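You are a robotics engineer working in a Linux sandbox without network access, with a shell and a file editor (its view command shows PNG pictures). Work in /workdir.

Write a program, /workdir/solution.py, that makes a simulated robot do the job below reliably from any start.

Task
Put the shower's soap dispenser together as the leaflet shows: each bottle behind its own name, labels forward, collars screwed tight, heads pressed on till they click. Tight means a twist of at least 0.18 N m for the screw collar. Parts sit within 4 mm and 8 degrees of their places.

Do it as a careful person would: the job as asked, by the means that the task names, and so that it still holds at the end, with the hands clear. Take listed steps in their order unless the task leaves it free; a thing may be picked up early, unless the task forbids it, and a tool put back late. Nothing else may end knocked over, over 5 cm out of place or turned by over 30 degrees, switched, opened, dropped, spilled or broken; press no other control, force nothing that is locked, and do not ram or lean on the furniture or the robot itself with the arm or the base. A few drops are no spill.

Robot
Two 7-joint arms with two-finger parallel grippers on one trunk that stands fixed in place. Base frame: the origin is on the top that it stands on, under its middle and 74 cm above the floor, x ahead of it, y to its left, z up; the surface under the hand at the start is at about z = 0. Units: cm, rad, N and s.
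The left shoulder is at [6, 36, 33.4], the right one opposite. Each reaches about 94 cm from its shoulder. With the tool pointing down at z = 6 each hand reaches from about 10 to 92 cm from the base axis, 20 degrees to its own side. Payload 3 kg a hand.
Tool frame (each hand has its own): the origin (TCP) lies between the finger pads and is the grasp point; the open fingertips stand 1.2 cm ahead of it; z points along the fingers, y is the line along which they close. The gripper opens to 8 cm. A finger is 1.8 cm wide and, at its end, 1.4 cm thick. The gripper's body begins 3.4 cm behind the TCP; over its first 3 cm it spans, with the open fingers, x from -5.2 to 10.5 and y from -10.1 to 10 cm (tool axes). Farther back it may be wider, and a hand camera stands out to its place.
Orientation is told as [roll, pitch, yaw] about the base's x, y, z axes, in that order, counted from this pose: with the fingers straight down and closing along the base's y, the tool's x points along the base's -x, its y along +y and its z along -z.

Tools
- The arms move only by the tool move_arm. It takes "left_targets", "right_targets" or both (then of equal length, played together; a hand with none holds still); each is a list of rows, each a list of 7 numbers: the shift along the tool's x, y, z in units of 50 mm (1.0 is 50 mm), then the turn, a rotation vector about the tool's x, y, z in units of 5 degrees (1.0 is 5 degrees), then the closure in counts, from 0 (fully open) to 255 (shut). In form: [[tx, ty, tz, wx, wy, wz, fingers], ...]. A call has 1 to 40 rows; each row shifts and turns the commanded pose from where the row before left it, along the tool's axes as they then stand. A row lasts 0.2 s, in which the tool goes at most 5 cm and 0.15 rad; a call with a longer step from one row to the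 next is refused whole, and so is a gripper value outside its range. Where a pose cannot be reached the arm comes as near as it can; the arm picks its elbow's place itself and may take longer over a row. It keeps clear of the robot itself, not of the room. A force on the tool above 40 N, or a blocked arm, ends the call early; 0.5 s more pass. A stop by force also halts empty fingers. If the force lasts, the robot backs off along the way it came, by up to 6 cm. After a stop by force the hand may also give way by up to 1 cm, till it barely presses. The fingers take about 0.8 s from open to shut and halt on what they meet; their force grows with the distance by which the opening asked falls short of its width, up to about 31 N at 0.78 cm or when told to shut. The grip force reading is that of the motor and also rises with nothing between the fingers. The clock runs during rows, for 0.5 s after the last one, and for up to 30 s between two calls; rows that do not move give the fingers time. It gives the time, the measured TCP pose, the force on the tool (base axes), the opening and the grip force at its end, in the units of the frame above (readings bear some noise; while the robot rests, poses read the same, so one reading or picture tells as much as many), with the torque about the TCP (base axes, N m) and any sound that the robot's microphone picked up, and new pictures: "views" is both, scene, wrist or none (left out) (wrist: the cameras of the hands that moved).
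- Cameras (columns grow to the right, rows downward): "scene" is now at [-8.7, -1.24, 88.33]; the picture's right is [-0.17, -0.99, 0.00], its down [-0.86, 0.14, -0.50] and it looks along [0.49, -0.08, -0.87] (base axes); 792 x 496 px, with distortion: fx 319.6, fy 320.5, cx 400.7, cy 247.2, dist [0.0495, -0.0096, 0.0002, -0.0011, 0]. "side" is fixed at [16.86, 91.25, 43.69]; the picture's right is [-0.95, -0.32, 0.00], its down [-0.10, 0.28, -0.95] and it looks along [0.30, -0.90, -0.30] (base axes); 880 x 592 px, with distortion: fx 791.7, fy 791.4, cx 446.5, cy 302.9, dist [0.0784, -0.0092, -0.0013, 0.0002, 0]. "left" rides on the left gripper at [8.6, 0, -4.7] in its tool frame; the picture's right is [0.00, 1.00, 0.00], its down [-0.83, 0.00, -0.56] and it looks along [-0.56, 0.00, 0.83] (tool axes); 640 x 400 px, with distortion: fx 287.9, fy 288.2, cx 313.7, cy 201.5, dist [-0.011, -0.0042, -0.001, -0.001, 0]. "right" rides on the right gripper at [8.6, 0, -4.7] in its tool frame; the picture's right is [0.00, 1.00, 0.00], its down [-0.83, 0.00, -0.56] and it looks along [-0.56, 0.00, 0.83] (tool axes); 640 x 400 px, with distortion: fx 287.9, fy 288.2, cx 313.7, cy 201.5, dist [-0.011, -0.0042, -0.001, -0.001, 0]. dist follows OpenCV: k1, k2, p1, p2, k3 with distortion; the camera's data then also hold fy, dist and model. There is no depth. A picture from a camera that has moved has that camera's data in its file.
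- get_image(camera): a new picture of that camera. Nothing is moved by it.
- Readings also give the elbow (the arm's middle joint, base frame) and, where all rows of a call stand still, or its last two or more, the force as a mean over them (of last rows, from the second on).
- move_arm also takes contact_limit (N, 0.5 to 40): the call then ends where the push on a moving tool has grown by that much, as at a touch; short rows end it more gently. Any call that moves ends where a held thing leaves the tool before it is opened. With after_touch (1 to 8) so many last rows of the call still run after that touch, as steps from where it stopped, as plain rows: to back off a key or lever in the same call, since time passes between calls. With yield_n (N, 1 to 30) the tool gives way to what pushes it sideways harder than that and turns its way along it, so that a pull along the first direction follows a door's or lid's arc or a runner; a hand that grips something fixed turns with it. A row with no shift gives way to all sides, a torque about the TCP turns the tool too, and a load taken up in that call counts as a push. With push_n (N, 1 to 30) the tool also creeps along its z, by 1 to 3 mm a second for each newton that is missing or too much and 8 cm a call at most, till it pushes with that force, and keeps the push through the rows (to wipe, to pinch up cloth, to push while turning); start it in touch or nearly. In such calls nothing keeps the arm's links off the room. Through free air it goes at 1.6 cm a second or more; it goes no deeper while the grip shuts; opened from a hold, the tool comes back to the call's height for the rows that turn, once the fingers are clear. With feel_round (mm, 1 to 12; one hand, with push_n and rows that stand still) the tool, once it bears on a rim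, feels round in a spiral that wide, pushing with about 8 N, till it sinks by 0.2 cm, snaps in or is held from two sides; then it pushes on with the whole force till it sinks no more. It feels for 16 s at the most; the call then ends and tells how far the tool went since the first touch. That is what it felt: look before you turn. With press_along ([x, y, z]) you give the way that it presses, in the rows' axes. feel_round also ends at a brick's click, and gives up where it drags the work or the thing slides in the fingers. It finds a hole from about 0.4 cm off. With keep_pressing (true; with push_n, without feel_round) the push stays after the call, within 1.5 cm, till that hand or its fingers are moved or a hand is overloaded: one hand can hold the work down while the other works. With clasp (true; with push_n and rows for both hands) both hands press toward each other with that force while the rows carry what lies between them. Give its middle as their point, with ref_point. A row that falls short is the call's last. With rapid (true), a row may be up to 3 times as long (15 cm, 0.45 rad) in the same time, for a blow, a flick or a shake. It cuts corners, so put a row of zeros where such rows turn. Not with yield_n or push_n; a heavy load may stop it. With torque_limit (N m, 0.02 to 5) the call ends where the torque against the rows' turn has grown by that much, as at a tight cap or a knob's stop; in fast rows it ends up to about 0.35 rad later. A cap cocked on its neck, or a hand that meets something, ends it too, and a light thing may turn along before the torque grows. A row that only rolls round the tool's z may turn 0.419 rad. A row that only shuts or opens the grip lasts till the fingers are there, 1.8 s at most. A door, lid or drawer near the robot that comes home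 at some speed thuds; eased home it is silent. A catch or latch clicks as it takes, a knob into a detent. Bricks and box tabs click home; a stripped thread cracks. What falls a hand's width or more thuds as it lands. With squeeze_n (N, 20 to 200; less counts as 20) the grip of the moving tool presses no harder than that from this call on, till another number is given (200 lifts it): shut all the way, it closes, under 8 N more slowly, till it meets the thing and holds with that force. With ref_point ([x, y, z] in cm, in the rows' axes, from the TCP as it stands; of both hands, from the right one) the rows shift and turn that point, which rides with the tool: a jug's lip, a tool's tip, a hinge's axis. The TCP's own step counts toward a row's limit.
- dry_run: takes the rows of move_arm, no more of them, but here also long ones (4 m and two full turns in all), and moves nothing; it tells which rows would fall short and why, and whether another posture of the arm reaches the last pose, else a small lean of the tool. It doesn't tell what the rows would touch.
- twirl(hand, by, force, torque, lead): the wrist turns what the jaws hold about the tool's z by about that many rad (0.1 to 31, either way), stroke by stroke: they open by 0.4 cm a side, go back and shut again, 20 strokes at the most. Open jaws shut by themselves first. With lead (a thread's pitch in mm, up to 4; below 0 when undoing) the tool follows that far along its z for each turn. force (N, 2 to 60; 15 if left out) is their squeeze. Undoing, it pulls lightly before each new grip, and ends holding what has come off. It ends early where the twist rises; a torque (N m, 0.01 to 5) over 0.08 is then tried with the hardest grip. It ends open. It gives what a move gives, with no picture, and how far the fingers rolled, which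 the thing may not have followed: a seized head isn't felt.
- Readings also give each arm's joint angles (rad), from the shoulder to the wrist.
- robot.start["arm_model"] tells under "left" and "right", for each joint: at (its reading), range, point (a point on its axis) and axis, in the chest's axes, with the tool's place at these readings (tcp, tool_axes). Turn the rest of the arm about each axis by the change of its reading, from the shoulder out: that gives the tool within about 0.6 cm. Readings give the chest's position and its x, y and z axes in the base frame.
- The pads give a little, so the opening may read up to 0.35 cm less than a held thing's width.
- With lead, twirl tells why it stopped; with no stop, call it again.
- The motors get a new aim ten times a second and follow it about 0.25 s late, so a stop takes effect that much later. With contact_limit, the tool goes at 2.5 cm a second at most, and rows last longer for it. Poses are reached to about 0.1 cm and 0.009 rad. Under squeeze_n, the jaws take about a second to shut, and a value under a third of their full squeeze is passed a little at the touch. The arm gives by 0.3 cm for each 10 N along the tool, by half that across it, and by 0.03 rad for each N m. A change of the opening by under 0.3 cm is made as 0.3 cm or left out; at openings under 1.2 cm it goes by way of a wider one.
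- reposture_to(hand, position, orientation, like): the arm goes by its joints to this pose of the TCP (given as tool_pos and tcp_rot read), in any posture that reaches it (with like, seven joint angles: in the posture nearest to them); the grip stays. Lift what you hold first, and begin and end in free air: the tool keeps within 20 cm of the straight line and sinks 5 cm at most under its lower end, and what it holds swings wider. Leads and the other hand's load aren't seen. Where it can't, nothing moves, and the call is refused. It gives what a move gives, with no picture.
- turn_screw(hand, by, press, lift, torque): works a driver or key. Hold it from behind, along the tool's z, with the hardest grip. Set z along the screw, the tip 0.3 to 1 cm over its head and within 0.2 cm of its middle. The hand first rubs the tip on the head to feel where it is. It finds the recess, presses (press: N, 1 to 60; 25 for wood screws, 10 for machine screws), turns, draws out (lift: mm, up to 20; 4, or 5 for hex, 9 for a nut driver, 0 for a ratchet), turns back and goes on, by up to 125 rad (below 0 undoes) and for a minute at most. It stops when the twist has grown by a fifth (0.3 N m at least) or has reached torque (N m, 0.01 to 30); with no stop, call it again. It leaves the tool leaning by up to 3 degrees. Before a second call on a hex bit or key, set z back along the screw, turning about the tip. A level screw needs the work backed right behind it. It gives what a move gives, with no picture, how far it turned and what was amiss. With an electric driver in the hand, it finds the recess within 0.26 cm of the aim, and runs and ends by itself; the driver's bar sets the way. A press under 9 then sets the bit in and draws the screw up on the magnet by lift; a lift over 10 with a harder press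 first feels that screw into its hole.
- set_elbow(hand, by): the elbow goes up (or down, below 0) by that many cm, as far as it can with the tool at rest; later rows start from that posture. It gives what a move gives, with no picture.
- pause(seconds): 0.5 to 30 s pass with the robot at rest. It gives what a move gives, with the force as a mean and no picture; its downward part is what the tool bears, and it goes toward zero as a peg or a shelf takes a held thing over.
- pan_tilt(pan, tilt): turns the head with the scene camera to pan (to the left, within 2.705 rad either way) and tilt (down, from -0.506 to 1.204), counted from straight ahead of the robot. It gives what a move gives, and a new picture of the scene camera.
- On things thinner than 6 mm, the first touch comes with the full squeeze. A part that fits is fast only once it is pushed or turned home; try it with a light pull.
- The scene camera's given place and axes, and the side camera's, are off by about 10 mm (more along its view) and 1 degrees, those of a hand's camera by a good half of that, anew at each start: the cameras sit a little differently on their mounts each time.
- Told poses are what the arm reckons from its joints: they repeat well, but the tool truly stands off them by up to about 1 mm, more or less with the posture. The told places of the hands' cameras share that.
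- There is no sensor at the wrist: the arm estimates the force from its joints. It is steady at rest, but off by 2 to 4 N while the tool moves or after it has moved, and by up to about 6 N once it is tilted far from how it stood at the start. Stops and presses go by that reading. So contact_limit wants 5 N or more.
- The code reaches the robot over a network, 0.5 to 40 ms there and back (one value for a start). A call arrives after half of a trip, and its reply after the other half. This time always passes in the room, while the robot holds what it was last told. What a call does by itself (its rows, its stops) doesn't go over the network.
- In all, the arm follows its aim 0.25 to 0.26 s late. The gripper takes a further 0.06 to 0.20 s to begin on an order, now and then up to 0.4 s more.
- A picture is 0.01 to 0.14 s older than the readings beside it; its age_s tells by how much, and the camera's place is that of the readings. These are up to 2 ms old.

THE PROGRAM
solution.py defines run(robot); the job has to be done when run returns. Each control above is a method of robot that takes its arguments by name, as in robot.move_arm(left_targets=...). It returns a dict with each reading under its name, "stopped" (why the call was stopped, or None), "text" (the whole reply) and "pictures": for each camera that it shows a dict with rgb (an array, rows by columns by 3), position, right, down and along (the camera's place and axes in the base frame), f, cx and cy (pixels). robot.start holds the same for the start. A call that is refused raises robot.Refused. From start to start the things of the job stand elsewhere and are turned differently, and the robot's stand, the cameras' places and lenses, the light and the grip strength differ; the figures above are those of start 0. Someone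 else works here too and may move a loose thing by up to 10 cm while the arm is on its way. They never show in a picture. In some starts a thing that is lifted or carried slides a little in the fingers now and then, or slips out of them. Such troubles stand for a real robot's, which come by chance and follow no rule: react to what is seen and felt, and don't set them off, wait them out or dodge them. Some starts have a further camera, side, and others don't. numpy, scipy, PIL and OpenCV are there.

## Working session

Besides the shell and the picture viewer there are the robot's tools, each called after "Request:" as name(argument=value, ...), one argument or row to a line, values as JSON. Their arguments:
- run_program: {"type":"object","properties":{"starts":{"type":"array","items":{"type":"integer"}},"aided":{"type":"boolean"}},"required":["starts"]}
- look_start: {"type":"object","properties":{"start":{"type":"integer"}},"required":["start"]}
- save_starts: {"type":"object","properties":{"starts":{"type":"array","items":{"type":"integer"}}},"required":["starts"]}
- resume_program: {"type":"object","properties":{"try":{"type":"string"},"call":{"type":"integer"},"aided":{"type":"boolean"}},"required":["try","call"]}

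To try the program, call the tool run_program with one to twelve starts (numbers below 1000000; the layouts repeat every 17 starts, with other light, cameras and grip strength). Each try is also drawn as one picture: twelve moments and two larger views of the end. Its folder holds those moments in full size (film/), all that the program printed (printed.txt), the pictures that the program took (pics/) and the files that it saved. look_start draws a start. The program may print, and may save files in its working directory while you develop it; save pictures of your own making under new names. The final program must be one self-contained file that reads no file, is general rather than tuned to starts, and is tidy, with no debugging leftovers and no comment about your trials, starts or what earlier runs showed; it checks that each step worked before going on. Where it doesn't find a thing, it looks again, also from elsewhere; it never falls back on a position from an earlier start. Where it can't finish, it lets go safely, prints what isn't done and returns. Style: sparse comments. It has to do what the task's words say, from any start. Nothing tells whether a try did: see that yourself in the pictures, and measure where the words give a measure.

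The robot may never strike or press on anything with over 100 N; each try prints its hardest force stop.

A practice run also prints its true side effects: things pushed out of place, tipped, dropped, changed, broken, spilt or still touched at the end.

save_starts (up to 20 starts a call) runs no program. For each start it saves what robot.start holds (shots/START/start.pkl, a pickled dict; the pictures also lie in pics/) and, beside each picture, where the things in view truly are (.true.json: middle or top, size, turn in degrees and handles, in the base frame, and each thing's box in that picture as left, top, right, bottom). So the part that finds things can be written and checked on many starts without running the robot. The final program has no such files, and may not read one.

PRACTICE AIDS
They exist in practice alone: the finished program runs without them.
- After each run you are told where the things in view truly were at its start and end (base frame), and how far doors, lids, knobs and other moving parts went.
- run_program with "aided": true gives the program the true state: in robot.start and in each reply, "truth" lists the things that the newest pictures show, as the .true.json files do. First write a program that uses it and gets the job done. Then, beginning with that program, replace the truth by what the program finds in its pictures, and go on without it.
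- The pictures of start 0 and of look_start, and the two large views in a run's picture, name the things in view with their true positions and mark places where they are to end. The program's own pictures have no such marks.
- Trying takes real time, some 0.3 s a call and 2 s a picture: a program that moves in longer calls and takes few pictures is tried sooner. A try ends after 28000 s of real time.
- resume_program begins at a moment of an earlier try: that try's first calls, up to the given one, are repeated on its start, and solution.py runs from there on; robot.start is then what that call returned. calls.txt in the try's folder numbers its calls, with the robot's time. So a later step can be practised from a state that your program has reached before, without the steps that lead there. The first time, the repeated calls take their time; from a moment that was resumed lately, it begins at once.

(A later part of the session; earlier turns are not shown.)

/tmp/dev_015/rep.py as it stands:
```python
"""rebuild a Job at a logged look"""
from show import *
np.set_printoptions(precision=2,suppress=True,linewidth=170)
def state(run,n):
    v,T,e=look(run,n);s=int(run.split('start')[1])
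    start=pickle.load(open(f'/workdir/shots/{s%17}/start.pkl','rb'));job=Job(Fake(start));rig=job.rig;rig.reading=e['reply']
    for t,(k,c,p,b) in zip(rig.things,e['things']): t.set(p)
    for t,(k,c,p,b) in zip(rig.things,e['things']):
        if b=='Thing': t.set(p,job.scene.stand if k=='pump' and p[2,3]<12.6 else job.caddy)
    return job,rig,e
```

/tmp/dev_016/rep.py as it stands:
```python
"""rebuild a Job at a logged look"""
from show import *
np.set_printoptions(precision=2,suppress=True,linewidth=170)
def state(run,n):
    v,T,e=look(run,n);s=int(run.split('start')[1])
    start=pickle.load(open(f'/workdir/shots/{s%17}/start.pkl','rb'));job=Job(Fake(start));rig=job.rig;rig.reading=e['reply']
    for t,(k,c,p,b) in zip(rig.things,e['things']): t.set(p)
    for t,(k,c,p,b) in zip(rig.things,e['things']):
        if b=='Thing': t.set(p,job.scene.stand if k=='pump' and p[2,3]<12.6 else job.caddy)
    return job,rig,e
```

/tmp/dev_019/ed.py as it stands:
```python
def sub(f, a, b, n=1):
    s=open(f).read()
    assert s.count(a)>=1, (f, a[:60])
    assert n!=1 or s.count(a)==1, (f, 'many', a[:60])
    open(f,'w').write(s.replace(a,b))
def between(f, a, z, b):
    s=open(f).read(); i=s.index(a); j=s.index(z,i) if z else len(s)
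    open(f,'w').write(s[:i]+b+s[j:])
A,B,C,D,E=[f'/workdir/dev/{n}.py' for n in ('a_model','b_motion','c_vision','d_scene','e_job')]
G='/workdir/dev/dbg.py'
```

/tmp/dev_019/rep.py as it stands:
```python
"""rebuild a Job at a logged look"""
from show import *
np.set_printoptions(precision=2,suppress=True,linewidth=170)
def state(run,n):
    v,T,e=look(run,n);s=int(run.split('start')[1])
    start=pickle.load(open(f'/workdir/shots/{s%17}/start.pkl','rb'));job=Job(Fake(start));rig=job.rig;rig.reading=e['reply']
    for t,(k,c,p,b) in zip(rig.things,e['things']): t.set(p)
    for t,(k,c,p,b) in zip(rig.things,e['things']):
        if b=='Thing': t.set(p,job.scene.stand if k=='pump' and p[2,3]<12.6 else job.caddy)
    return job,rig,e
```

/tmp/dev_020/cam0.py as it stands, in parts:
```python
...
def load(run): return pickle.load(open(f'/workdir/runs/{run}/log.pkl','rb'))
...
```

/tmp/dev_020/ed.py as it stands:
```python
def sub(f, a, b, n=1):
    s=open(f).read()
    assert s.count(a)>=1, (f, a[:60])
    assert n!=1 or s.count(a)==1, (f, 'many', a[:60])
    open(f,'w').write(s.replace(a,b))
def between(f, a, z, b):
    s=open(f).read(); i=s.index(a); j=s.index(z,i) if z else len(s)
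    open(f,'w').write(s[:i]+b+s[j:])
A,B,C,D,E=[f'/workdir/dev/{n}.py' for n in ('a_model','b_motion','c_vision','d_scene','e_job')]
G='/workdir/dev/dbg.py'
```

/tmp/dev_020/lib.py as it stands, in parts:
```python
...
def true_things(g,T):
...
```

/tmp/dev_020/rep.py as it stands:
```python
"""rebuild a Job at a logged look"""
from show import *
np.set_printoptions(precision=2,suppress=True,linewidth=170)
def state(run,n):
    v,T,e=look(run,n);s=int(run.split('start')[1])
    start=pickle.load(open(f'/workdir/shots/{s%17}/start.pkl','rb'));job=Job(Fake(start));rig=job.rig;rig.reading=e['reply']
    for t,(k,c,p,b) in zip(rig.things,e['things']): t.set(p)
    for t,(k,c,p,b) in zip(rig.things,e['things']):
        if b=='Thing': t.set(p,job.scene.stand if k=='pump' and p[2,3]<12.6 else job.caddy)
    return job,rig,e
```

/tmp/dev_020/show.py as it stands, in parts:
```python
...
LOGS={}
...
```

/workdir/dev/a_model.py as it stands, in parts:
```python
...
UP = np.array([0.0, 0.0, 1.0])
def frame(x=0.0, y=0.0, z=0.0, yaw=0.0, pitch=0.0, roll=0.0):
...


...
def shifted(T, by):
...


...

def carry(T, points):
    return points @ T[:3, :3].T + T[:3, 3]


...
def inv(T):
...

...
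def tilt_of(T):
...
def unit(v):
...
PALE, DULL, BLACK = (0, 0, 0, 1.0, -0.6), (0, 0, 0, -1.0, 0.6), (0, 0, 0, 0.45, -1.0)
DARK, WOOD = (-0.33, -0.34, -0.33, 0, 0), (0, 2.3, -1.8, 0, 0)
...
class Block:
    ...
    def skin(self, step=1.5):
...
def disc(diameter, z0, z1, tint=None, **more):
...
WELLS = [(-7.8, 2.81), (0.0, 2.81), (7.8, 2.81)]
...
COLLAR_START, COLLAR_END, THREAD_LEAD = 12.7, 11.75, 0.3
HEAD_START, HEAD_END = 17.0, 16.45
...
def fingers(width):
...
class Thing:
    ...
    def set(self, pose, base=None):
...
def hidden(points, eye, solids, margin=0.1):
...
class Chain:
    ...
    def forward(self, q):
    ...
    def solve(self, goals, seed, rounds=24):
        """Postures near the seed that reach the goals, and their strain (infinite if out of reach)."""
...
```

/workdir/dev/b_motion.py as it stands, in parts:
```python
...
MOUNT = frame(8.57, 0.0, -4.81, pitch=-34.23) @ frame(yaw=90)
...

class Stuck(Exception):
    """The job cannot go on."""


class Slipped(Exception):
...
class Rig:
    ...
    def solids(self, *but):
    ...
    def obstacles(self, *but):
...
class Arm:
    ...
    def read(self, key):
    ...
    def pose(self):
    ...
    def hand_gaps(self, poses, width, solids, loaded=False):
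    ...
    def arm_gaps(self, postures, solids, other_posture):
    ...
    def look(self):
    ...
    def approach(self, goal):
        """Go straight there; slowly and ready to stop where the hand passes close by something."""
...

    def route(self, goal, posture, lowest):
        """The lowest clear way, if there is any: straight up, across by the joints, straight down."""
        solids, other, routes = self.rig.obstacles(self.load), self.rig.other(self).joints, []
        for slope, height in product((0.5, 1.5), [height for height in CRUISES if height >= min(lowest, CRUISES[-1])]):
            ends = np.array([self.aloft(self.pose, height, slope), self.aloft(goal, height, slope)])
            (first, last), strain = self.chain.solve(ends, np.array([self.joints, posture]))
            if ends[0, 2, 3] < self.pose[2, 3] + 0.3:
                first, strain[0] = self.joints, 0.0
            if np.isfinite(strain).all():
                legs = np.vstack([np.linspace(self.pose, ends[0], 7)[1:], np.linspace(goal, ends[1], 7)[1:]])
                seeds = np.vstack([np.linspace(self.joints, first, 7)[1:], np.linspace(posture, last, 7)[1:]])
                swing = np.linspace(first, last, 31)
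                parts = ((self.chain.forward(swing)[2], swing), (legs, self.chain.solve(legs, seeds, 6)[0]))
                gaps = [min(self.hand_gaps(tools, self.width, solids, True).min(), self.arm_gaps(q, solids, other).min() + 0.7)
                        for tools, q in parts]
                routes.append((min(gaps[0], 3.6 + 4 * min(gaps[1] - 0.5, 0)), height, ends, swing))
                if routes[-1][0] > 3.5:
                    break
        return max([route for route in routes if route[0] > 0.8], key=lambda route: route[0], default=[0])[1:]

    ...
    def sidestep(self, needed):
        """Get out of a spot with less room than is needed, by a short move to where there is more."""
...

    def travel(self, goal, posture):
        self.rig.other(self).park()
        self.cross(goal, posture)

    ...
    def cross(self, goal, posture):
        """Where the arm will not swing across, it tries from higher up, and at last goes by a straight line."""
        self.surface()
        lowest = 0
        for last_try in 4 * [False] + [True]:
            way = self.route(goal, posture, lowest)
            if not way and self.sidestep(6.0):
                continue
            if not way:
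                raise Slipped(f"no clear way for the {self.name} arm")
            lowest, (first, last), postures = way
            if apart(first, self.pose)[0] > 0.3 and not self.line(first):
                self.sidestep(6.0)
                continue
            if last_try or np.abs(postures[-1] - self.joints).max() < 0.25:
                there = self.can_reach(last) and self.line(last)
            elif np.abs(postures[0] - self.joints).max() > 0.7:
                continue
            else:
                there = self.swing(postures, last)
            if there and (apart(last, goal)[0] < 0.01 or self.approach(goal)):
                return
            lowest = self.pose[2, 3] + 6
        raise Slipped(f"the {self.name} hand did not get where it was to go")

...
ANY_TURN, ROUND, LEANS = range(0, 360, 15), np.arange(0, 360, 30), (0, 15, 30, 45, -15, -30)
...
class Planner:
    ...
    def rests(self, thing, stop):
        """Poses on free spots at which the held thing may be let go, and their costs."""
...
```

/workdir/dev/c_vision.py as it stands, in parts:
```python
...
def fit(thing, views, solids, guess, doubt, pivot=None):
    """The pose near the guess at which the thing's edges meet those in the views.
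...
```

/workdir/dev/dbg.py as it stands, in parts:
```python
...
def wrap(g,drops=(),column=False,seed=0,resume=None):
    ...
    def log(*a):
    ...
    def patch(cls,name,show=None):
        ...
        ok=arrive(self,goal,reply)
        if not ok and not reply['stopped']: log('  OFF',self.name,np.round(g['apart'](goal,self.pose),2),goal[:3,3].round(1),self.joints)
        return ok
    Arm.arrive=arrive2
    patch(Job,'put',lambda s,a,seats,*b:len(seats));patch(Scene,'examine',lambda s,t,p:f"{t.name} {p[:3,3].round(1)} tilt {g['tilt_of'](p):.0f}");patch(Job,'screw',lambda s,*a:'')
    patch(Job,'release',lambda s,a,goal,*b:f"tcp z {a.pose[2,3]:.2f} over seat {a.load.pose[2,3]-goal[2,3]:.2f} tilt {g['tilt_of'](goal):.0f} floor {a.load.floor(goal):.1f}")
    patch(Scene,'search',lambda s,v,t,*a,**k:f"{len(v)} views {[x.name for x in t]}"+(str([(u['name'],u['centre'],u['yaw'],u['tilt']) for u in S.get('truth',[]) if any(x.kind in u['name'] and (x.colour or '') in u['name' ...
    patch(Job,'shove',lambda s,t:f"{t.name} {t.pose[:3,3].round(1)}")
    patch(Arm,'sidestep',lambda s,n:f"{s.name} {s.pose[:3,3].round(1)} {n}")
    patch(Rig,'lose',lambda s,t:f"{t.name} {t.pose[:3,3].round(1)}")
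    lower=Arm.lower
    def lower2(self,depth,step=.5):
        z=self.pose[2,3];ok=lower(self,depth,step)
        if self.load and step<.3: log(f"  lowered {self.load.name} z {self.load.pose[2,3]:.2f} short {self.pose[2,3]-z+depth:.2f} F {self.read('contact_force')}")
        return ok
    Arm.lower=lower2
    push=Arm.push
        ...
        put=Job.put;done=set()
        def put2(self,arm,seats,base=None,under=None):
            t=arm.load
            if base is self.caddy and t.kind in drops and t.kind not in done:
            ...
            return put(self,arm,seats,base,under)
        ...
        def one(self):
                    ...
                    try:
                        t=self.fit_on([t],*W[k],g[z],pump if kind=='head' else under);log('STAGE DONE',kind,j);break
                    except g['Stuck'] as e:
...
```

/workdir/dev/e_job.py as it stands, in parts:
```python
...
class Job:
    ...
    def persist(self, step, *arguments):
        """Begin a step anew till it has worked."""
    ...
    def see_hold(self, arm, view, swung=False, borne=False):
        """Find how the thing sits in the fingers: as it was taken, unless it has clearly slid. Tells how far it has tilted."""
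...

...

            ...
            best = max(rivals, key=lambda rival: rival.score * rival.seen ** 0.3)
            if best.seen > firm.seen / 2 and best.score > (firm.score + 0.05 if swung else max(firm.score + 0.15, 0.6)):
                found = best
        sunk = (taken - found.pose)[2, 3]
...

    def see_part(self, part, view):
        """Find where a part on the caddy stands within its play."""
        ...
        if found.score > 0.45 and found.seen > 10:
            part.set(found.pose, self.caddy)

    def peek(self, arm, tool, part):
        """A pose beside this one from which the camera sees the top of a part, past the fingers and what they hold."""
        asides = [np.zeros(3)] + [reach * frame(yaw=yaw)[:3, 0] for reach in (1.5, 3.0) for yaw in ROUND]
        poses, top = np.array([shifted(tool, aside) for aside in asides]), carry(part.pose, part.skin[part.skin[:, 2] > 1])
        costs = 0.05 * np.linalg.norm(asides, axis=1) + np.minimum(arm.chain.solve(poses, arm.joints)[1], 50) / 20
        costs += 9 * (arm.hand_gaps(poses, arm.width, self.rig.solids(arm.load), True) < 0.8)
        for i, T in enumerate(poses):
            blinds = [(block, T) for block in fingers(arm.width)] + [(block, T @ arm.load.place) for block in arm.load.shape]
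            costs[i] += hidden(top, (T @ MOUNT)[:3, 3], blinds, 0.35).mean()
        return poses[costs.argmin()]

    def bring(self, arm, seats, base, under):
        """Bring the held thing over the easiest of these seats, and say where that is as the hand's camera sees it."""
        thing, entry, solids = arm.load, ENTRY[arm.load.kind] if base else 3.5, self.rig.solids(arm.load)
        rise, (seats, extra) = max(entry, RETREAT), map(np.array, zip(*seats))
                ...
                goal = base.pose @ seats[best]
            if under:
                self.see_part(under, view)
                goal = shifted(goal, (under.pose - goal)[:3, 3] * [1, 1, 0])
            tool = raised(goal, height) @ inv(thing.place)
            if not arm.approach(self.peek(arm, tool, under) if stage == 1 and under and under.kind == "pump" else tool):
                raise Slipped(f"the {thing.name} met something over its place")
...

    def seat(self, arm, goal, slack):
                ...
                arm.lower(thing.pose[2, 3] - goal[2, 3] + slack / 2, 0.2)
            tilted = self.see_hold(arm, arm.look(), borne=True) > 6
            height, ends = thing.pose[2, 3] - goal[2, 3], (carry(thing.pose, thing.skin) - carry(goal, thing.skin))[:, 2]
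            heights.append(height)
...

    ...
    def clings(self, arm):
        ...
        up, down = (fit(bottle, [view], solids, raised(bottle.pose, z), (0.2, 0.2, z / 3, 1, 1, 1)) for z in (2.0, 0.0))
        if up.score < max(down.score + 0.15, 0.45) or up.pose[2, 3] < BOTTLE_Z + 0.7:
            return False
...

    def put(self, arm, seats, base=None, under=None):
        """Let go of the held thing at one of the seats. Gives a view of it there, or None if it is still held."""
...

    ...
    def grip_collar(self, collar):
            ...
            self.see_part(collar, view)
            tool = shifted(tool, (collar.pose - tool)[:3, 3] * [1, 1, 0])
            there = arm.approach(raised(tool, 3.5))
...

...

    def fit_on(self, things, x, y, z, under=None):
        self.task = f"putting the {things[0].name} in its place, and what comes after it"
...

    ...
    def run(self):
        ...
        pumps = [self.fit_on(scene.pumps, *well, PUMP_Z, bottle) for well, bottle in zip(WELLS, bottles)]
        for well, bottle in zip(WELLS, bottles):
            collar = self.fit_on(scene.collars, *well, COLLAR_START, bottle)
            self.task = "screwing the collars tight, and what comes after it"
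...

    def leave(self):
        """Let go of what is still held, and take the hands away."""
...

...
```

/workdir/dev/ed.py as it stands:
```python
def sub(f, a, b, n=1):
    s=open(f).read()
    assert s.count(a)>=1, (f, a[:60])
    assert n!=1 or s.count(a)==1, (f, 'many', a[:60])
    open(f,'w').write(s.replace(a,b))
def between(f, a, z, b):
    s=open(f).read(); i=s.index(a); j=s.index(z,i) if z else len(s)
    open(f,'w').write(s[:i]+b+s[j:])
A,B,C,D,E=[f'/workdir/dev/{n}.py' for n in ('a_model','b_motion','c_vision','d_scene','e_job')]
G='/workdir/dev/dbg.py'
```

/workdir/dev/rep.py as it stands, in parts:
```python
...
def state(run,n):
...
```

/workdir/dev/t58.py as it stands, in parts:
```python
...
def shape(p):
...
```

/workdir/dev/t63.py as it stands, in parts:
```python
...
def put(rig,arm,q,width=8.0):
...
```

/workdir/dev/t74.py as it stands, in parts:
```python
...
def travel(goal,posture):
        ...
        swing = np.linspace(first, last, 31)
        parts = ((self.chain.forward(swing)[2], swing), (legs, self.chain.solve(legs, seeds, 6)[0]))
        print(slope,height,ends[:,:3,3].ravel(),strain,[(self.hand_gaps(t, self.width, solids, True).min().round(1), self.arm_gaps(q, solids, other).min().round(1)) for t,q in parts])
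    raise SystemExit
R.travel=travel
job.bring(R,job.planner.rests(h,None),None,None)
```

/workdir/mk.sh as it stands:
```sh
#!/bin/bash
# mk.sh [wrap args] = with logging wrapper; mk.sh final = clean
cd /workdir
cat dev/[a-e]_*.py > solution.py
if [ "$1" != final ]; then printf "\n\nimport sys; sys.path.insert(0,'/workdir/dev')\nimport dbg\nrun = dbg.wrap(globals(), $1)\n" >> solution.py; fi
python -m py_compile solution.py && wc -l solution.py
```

```bash
cd /workdir/dev && cat > t76.py <<'EOF'
from rep import *
import re
def test(run,n):
    v,T,e=look(run,n)
    tr=true_things(globals(),e['reply']['truth']);hd=[t for t in T if t.b=='Arm'][0]
    def near(L,k): return min([t for t in L if t.kind==k and t.pose is not None and t.pose[2,3]>11],key=lambda t:np.linalg.norm((t.pose-hd.pose)[:2,3]))
    me,co=near(T,'pump'),near(T,'collar');pu=near(tr,'pump')
    if np.linalg.norm((me.pose-pu.pose)[:2,3])>1: return
    me.shape=me.shape[3:]
    S=lambda x:[s for u in T if u is not x for s in u.solids()]
    f0=fit(me,[v],S(me),me.pose,(.25,.25,0,0,0,0))
    fc=fit(co,[v],S(co),co.pose,(.25,.25,0,0,0,0));co.set(fc.pose)
    g=shifted(me.pose,(fc.pose-me.pose)[:3,3]*[1,1,0])
    f1=fit(me,[v],S(me),g,(.25,.25,0,0,0,0))
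    E=[(f.pose-pu.pose)[:2,3] for f in (f0,fc,f1)]
    print(run,n,*[f'| s{f.score:.2f} n{f.seen} {np.linalg.norm(d):.2f}' for f,d in zip((f0,fc,f1),E)],'c-p %.2f'%np.linalg.norm(E[1]-E[2]))
for d in sorted(glob.glob('/workdir/runs/045_*')):
    run=os.path.basename(d)
    for m in re.findall(r'v(\d+) see_part pump',open(d+'/log.txt').read())[2::3][:3]: test(run,int(m))
    LOGS.clear()
EOF
python t76.py
```

```text
045_start64 126 | s0.68 n47 0.05 | s0.84 n67 0.08 | s0.68 n47 0.06 c-p 0.05
045_start64 133 | s0.99 n24 0.08 | s0.94 n65 0.14 | s1.00 n24 0.08 c-p 0.07
045_start64 140 | s0.95 n29 0.09 | s0.95 n59 0.14 | s0.95 n29 0.09 c-p 0.06
045_start66 160 | s0.97 n43 0.12 | s0.81 n68 0.17 | s0.97 n43 0.13 c-p 0.04
045_start66 167 | s1.00 n21 0.10 | s0.93 n64 0.14 | s0.99 n21 0.10 c-p 0.04
045_start68 102 | s0.99 n39 0.06 | s0.76 n62 0.13 | s0.99 n39 0.06 c-p 0.06
045_start68 109 | s0.97 n34 0.04 | s0.72 n60 0.09 | s0.98 n34 0.04 c-p 0.08
045_start68 116 | s0.97 n27 0.03 | s0.64 n61 0.10 | s0.97 n27 0.04 c-p 0.07
045_start70 143 | s1.00 n21 0.09 | s1.00 n44 0.17 | s1.00 n21 0.09 c-p 0.10
045_start70 150 | s0.92 n24 0.07 | s0.89 n67 0.09 | s0.93 n24 0.06 c-p 0.03
045_start72 102 | s1.00 n21 0.04 | s0.96 n65 0.04 | s1.00 n21 0.04 c-p 0.05
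045_start72 110 | s0.99 n23 0.06 | s0.88 n69 0.12 | s0.99 n23 0.06 c-p 0.06
045_start72 117 | s0.95 n23 0.07 | s0.93 n54 0.10 | s0.95 n23 0.07 c-p 0.03
045_start76 125 | s0.91 n51 0.08 | s0.86 n71 0.15 | s0.92 n52 0.10 c-p 0.08
045_start76 132 | s0.95 n49 0.10 | s0.83 n72 0.21 | s0.95 n49 0.12 c-p 0.10
045_start76 139 | s1.00 n23 0.06 | s0.89 n72 0.07 | s1.00 n23 0.06 c-p 0.04
045_start78 101 | s0.21 n31 0.18 | s0.82 n52 0.12 | s0.42 n32 0.13 c-p 0.01
045_start78 108 | s0.99 n24 0.11 | s0.78 n65 0.12 | s0.99 n24 0.11 c-p 0.03
045_start78 115 | s1.00 n24 0.08 | s0.90 n62 0.15 | s1.00 n24 0.08 c-p 0.07
045_start79 102 | s0.99 n24 0.08 | s0.82 n58 0.11 | s0.99 n24 0.08 c-p 0.03
045_start79 109 | s0.99 n24 0.05 | s0.95 n54 0.12 | s0.99 n24 0.05 c-p 0.06
045_start79 121 | s0.80 n52 0.07 | s0.74 n67 0.17 | s0.79 n52 0.11 c-p 0.06
```

```bash
cd /workdir/dev && cat > t77.py <<'EOF'
from rep import *
import re
def stem(t): return [disc(1.28, 0.2, 1.3, t), disc(1.12, 1.3, 3.25, t), disc(0.62, 3.25, 4.0, t)]
def test(run,n):
    v,T,e=look(run,n)
    tr=true_things(globals(),e['reply']['truth']);hd=[t for t in T if t.b=='Arm'][0]
    def near(L,k): return min([t for t in L if t.kind==k and t.pose is not None and t.pose[2,3]>11],key=lambda t:np.linalg.norm((t.pose-hd.pose)[:2,3]))
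    me=near(T,'pump');pu=near(tr,'pump')
    if np.linalg.norm((me.pose-pu.pose)[:2,3])>1: return
    S=[s for u in T if u is not me for s in u.solids()];F=[]
    for t in (PALE,DULL,DARK):
        me.shape=stem(t);F.append(fit(me,[v],S,me.pose,(.25,.25,0,0,0,0)))
    if F[0].score<.85 or F[1].score>.3: print(run,n,*[f'| s{f.score:.2f} n{f.seen} {(f.pose-pu.pose)[:2,3]}' for f in F])
for d in sorted(glob.glob('/workdir/runs/045_*'))+sorted(glob.glob('/workdir/runs/028_*')):
    run=os.path.basename(d)
    for m in re.findall(r'v(\d+) see_part pump s\S+ n(?:\d\d)',open(d+'/log.txt').read())[:9]: test(run,int(m)) if run<'030' and int(m)%2 or run>'04' else 0
    LOGS.clear()
EOF
python t77.py | cut -c1-130
```

```text
045_start64 126 | s0.68 n47 [-0.05  0.  ] | s0.12 n47 [-0.01 -0.01] | s0.22 n47 [ 0.01 -0.06]
045_start64 133 | s0.99 n24 [-0.06 -0.06] | s0.39 n25 [-0.18 -0.05] | s0.48 n25 [-0.18 -0.08]
045_start64 140 | s0.95 n29 [-0.09 -0.01] | s0.34 n28 [ 0.04 -0.03] | s0.61 n29 [-0.23 -0.04]
045_start70 143 | s1.00 n21 [-0.05 -0.08] | s0.38 n21 [-0.21 -0.19] | s0.52 n21 [-0.19 -0.21]
045_start70 150 | s0.92 n24 [-0.07 -0.01] | s0.35 n28 [-0.19 -0.07] | s0.44 n27 [-0.19 -0.08]
045_start72 102 | s1.00 n21 [-0.04  0.01] | s0.36 n22 [-0.06  0.12] | s0.39 n21 [-0.04  0.13]
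045_start78 99 | s0.01 n23 [0.02 0.32] | s0.62 n22 [0.05 0.36] | s0.66 n22 [0.05 0.37]
045_start78 100 | s0.21 n24 [0.05 0.11] | s0.72 n24 [-0.04  0.21] | s0.75 n24 [-0.04  0.21]
045_start78 101 | s0.21 n31 [0.09 0.16] | s0.46 n31 [-0.02  0.18] | s0.51 n31 [-0.03  0.16]
045_start79 119 | s0.84 n35 [-0.02 -0.06] | s0.00 n35 [-0.06 -0.01] | s0.08 n35 [0.06 0.03]
045_start79 120 | s0.84 n36 [-0.01 -0.04] | s0.00 n36 [-0.05 -0.  ] | s0.02 n36 [0.05 0.02]
045_start79 121 | s0.80 n52 [-0.01 -0.07] | s0.01 n52 [ 0.01 -0.03] | s0.16 n52 [ 0.1  -0.02]
028_start37 119 | s0.83 n51 [-0.05  0.15] | s0.12 n51 [0.03 0.19] | s0.25 n51 [0.05 0.2 ]
028_start37 125 | s0.79 n23 [-0.01  0.1 ] | s0.00 n23 [0.   0.09] | s0.00 n23 [0.02 0.09]
028_start39 111 | s0.65 n45 [ 0.06 -0.04] | s0.22 n45 [ 0.06 -0.04] | s0.22 n45 [ 0.06 -0.04]
028_start40 151 | s0.89 n41 [ 0. -0.] | s0.33 n41 [0.04 0.1 ] | s0.39 n41 [0.04 0.1 ]
028_start41 103 | s0.44 n31 [-0.06 -0.12] | s0.45 n31 [-0.07 -0.15] | s0.45 n31 [-0.07 -0.15]
028_start41 105 | s0.40 n32 [-0.   -0.09] | s0.56 n31 [-0.02 -0.11] | s0.57 n31 [-0.03 -0.1 ]
028_start41 111 | s0.83 n26 [-0.1  -0.04] | s0.09 n26 [-0.02 -0.11] | s0.26 n27 [ 0.02 -0.12]
028_start42 99 | s0.77 n45 [ 0.04 -0.06] | s0.09 n45 [ 0.04 -0.05] | s0.13 n45 [ 0.03 -0.01]
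028_start44 109 | s0.34 n23 [ 0.  -0.1] | s0.27 n23 [ 0.08 -0.13] | s0.31 n23 [ 0.09 -0.13]
028_start46 107 | s0.83 n29 [0.1  0.01] | s0.12 n30 [0.17 0.09] | s0.27 n30 [0.21 0.09]
028_start46 115 | s0.44 n31 [0.05 0.06] | s0.52 n31 [0.07 0.05] | s0.52 n31 [0.06 0.04]
028_start46 127 | s0.31 n23 [ 0.1  -0.07] | s0.61 n23 [ 0.07 -0.05] | s0.63 n23 [ 0.08 -0.04]
028_start50 105 | s0.48 n30 [ 0.02 -0.08] | s0.39 n30 [ 0.05 -0.05] | s0.39 n30 [ 0.06 -0.04]
028_start50 111 | s0.57 n28 [ 0.02 -0.05] | s0.20 n29 [ 0.08 -0.17] | s0.22 n29 [0.04 0.06]
028_start50 113 | s0.52 n34 [ 0.05 -0.03] | s0.29 n33 [-0.    0.03] | s0.41 n33 [0.01 0.06]
```

```bash
cd /workdir/dev && cat > p2.py <<'EOF'
from ed import *
between(E,"    def peek(self","    def bring(self",'''    def peek(self, arm, tool, part):
        """A pose beside this one from which the camera looks down on a part, past the fingers and what they hold."""
        asides = [UP + reach * frame(yaw=yaw)[:3, 0] for reach in (1.5, 3.0, 4.5, 6.0) for yaw in ROUND]
        poses, top = np.array([shifted(tool, aside) for aside in asides]), carry(part.pose, part.skin[part.skin[:, 2] > 1])
        eyes = (poses @ MOUNT)[:, :3, 3]
        costs = 0.02 * np.linalg.norm(asides, axis=1) + 0.05 * np.linalg.norm((eyes - top.mean(0))[:, :2], axis=1)
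        costs += np.minimum(arm.chain.solve(poses, arm.joints)[1], 50) / 20
        costs += 9 * (arm.hand_gaps(poses, arm.width, self.rig.solids(arm.load), True) < 0.8)
        for i, (T, eye) in enumerate(zip(poses, eyes)):
            blinds = [(block, T) for block in fingers(arm.width)] + [(block, T @ arm.load.place) for block in arm.load.shape]
            costs[i] += hidden(top, eye, blinds, 0.35).mean() + (carry(inv(T @ MOUNT), top)[:, 1:] @ (-1, -0.55) > 0).mean()
        return poses[costs.argmin()]

''')
sub(E,"part.set(found.pose, self.caddy)\n\n    def peek","part.set(found.pose, part.base)\n\n    def peek")
sub(E,'''            if under:
                self.see_part(under, view)
                goal = shifted(goal, (under.pose - goal)[:3, 3] * [1, 1, 0])
''','''            for part in under:
                self.see_part(part, view)
                goal = centred(goal, part.pose)
''')
sub(E,'''if not arm.approach(self.peek(arm, tool, under) if stage == 1 and under and under.kind == "pump" else tool):''',
'''if not arm.approach(self.peek(arm, tool, under[-1]) if stage == 1 and under and thing.kind == "head" else tool):''')
sub(E,"def put(self, arm, seats, base=None, under=None):","def put(self, arm, seats, base=None, under=()):")
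sub(E,"tool = shifted(tool, (collar.pose - tool)[:3, 3] * [1, 1, 0])","tool = centred(tool, collar.pose)")
sub(E,"def fit_on(self, things, x, y, z, under=None):","def fit_on(self, things, x, y, z, *under):")
between(E,"        for well, bottle in zip(WELLS, bottles):\n            collar =","    def leave(self)",'''        for well, bottle, pump in zip(WELLS, bottles, pumps):
            collar = self.fit_on(scene.collars, *well, COLLAR_START, bottle)
            self.task = "screwing the collars tight, and what comes after it"
            self.persist(self.screw, collar)
            pump.set(centred(pump.pose, collar.pose), collar)
            pump.shape = pump.shape[3:]  # the collar covers the rest
        for well, pump in zip(WELLS, pumps):
            self.fit_on(scene.heads, *well, HEAD_END, pump.base, pump)

''')
sub(A,"def carry(T, points):",'''def centred(T, on):
    return shifted(T, (on - T)[:3, 3] * [1, 1, 0])


def carry(T, points):''')
sub(E,"            tilted = self.see_hold(arm, arm.look(), borne=True) > 6\n",
'''            if thing.kind == "head" and thing.pose[2, 3] < goal[2, 3] + slack:
                return there
            tilted = self.see_hold(arm, arm.look(), borne=True) > 6
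''')
sub(E,'''            if best.seen > firm.seen / 2 and best.score > (firm.score + 0.05 if swung else max(firm.score + 0.15, 0.6)):
                found = best''','''            clearer = best.score > max(firm.score + 0.15, 0.6) and best.score * best.seen > 1.2 * firm.score * firm.seen
            if best.seen > firm.seen / 2 and (clearer or swung and best.score > firm.score + 0.05):
                found = best''')
sub(E,"if up.score < max(down.score + 0.15, 0.45)","if up.score < max(down.score + 0.05, 0.45)")
sub(B,'''                parts = ((self.chain.forward(swing)[2], swing), (legs, self.chain.solve(legs, seeds, 6)[0]))
                gaps = [min(self.hand_gaps(tools, self.width, solids, True).min(), self.arm_gaps(q, solids, other).min() + 0.7)
                        for tools, q in parts]
                routes.append((min(gaps[0], 3.6 + 4 * min(gaps[1] - 0.5, 0)), height, ends, swing))
''','''                across, upright = self.room(self.chain.forward(swing)[2], swing), self.room(legs, self.chain.solve(legs, seeds, 6)[0])
                routes.append((min(across, 3.6 + 4 * min(upright - 0.5, 0)), height, ends, swing))
''')
sub(B,"        solids, other, routes = self.rig.obstacles(self.load), self.rig.other(self).joints, []\n","        routes = []\n")
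sub(B,"    def route(self, goal",'''    def room(self, tools, postures):
        """The least gap that the arm and its load leave along a way."""
        solids, other = self.rig.obstacles(self.load), self.rig.other(self).joints
        return min(self.hand_gaps(tools, self.width, solids, True).min(), self.arm_gaps(postures, solids, other).min() + 0.7)

    def route(self, goal''')
sub(B,"    def travel(self, goal, posture):",'''    def unwind(self, posture):
        """Where no way leads straight up, get higher by the joints, and nearer to that posture."""
        offers = np.clip(self.joints + SCATTER, self.chain.low + 0.3, self.chain.high - 0.3)
        heights = self.chain.forward(offers)[2][:, 2, 3]
        for offer in sorted(offers[(heights > self.pose[2, 3] + 10) & (heights < 40)], key=lambda q: np.abs(q - posture).sum()):
            postures = np.linspace(self.joints, offer, 21)
            tools = self.chain.forward(postures)[2]
            if self.room(tools, postures) > 2.5:
                return self.swing(postures, tools[-1])
        return False

    def travel(self, goal, posture):''')
sub(B,"if not way and self.sidestep(6.0):","if not way and (self.sidestep(6.0) or self.unwind(posture)):")
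sub(B,"for last_try in 4 * [False] + [True]:","for last_try in 5 * [False] + [True]:")
sub(B,"\n\n\nclass Stuck","\nSCATTER = np.random.default_rng(0).uniform(-1, 1, (300, 7))\n\n\nclass Stuck")
sub(G,"patch(Arm,'sidestep'","patch(Arm,'unwind',lambda s,n:f\"{s.name} {s.pose[:3,3].round(1)} {s.joints}\");patch(Arm,'sidestep'")
sub(G,"def put2(self,arm,seats,base=None,under=None)","def put2(self,arm,seats,base=None,under=())")
sub(G,"t=self.fit_on([t],*W[k],g[z],pump if kind=='head' else under);","t=self.fit_on([t],*W[k],g[z],*([pump] if kind=='head' else [under] if under else []));")
EOF
python p2.py && cat > t78.py <<'EOF'
from t63 import *
job,rig,e=state('045_start66',190);sc=job.scene;R=rig.arms[1]
h=[t for t,(k,c,p,b) in zip(rig.things,e['things']) if b=='Arm'][0];h.set(h.pose,R);R.load=h;R.load_width=R.width
def line(g,*a,**k):
    put(rig,R,R.chain.solve(g[None],R.joints)[0][0],5);print('line',g[:3,3]);return True
def swing(p,g): put(rig,R,p[-1],5);print('swing',p[-1],g[:3,3],tilt_of(g));return True
R.line=line;R.swing=swing;R.look=lambda:sys.exit('arrived')
job.bring(R,job.planner.rests(h,None),None,())
EOF
python t78.py; cat > t79.py <<'EOF'
from rep import *
import re
for run in ('045_start78','045_start76','045_start68'):
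  for m in re.findall(r'v(\d+) see_part pump',open(f'/workdir/runs/{run}/log.txt').read())[1::3]:
    job,rig,e=state(run,int(m));arm=rig.arms[e['hand']=='right']
    h=[t for t,(k,c,p,b) in zip(rig.things,e['things']) if b=='Arm'][0];h.set(h.pose,arm);arm.load=h
    pump=min(job.scene.pumps,key=lambda t:np.linalg.norm((t.pose-h.pose)[:2,3]));P=job.peek(arm,arm.pose,pump)
    c=carry(inv(P@MOUNT),carry(pump.pose,np.array([[0,0,.4],[0,0,4.]])))
    print(run,m,'lean',round(180-tilt_of(arm.pose)),(P-arm.pose)[:3,3],'eye',((P@MOUNT)[:3,3]-pump.pose[:3,3]),'px',(288*c[:,:2]/c[:,2:]+(320,200)).round().tolist())
  LOGS.clear()
EOF
python t79.py
```

```text
swing [-0.07 -0.63  1.15  2.53 -2.09  0.48  0.61] [34.62  7.62 35.87] 95.70173302465624
line [34.62  7.62 40.  ]
swing [-0.13 -0.13 -0.    2.07  0.04  2.11  0.05] [ 37.66 -39.18  40.  ] 127.80874725678778
line [ 37.66 -39.18  15.  ]
045_start78 100 lean 15 [-3.  -5.2  1. ] eye [ 0.01  1.24 18.77] px [[327.0, 118.0], [329.0, 123.0]]
045_start78 107 lean 30 [ 2.25 -3.9   1.  ] eye [ 0.65  0.91 20.56] px [[308.0, 189.0], [305.0, 191.0]]
045_start78 114 lean 45 [ 2.6 -1.5  1. ] eye [ 1.75  1.   21.49] px [[293.0, 260.0], [287.0, 261.0]]
045_start76 124 lean 0 [6. 0. 1.] eye [-2.28 -1.49 16.65] px [[341.0, 64.0], [346.0, 79.0]]
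045_start76 131 lean 0 [6. 0. 1.] eye [-2.45 -1.49 16.53] px [[338.0, 67.0], [343.0, 83.0]]
045_start76 138 lean 30 [2.25 3.9  1.  ] eye [-1.71  0.66 20.45] px [[297.0, 191.0], [292.0, 193.0]]
045_start68 101 lean 15 [5.2 3.  1. ] eye [-1.15  0.19 18.75] px [[308.0, 116.0], [306.0, 120.0]]
045_start68 108 lean 15 [6. 0. 1.] eye [-0.91 -1.18 18.78] px [[335.0, 118.0], [339.0, 123.0]]
045_start68 115 lean 30 [4.5 0.  1. ] eye [-0.5   0.62 20.46] px [[314.0, 187.0], [312.0, 189.0]]arrived
```

```bash
cd /workdir/dev && cat > p3.py <<'EOF'
from ed import *
sub(E,"""            costs[i] += hidden(top, eye, blinds, 0.35).mean() + (carry(inv(T @ MOUNT), top)[:, 1:] @ (-1, -0.55) > 0).mean()
""","""            off_picture = unit(top - eye) @ (T @ MOUNT)[:3, 2] < 0.86
            costs[i] += (hidden(top, eye, blinds, 0.35) | off_picture).mean()
""")
EOF
python p3.py; cd ..; ./mk.sh; rm -rf runs/00* runs/01[0-8]*
```

```text
1833 solution.py
```

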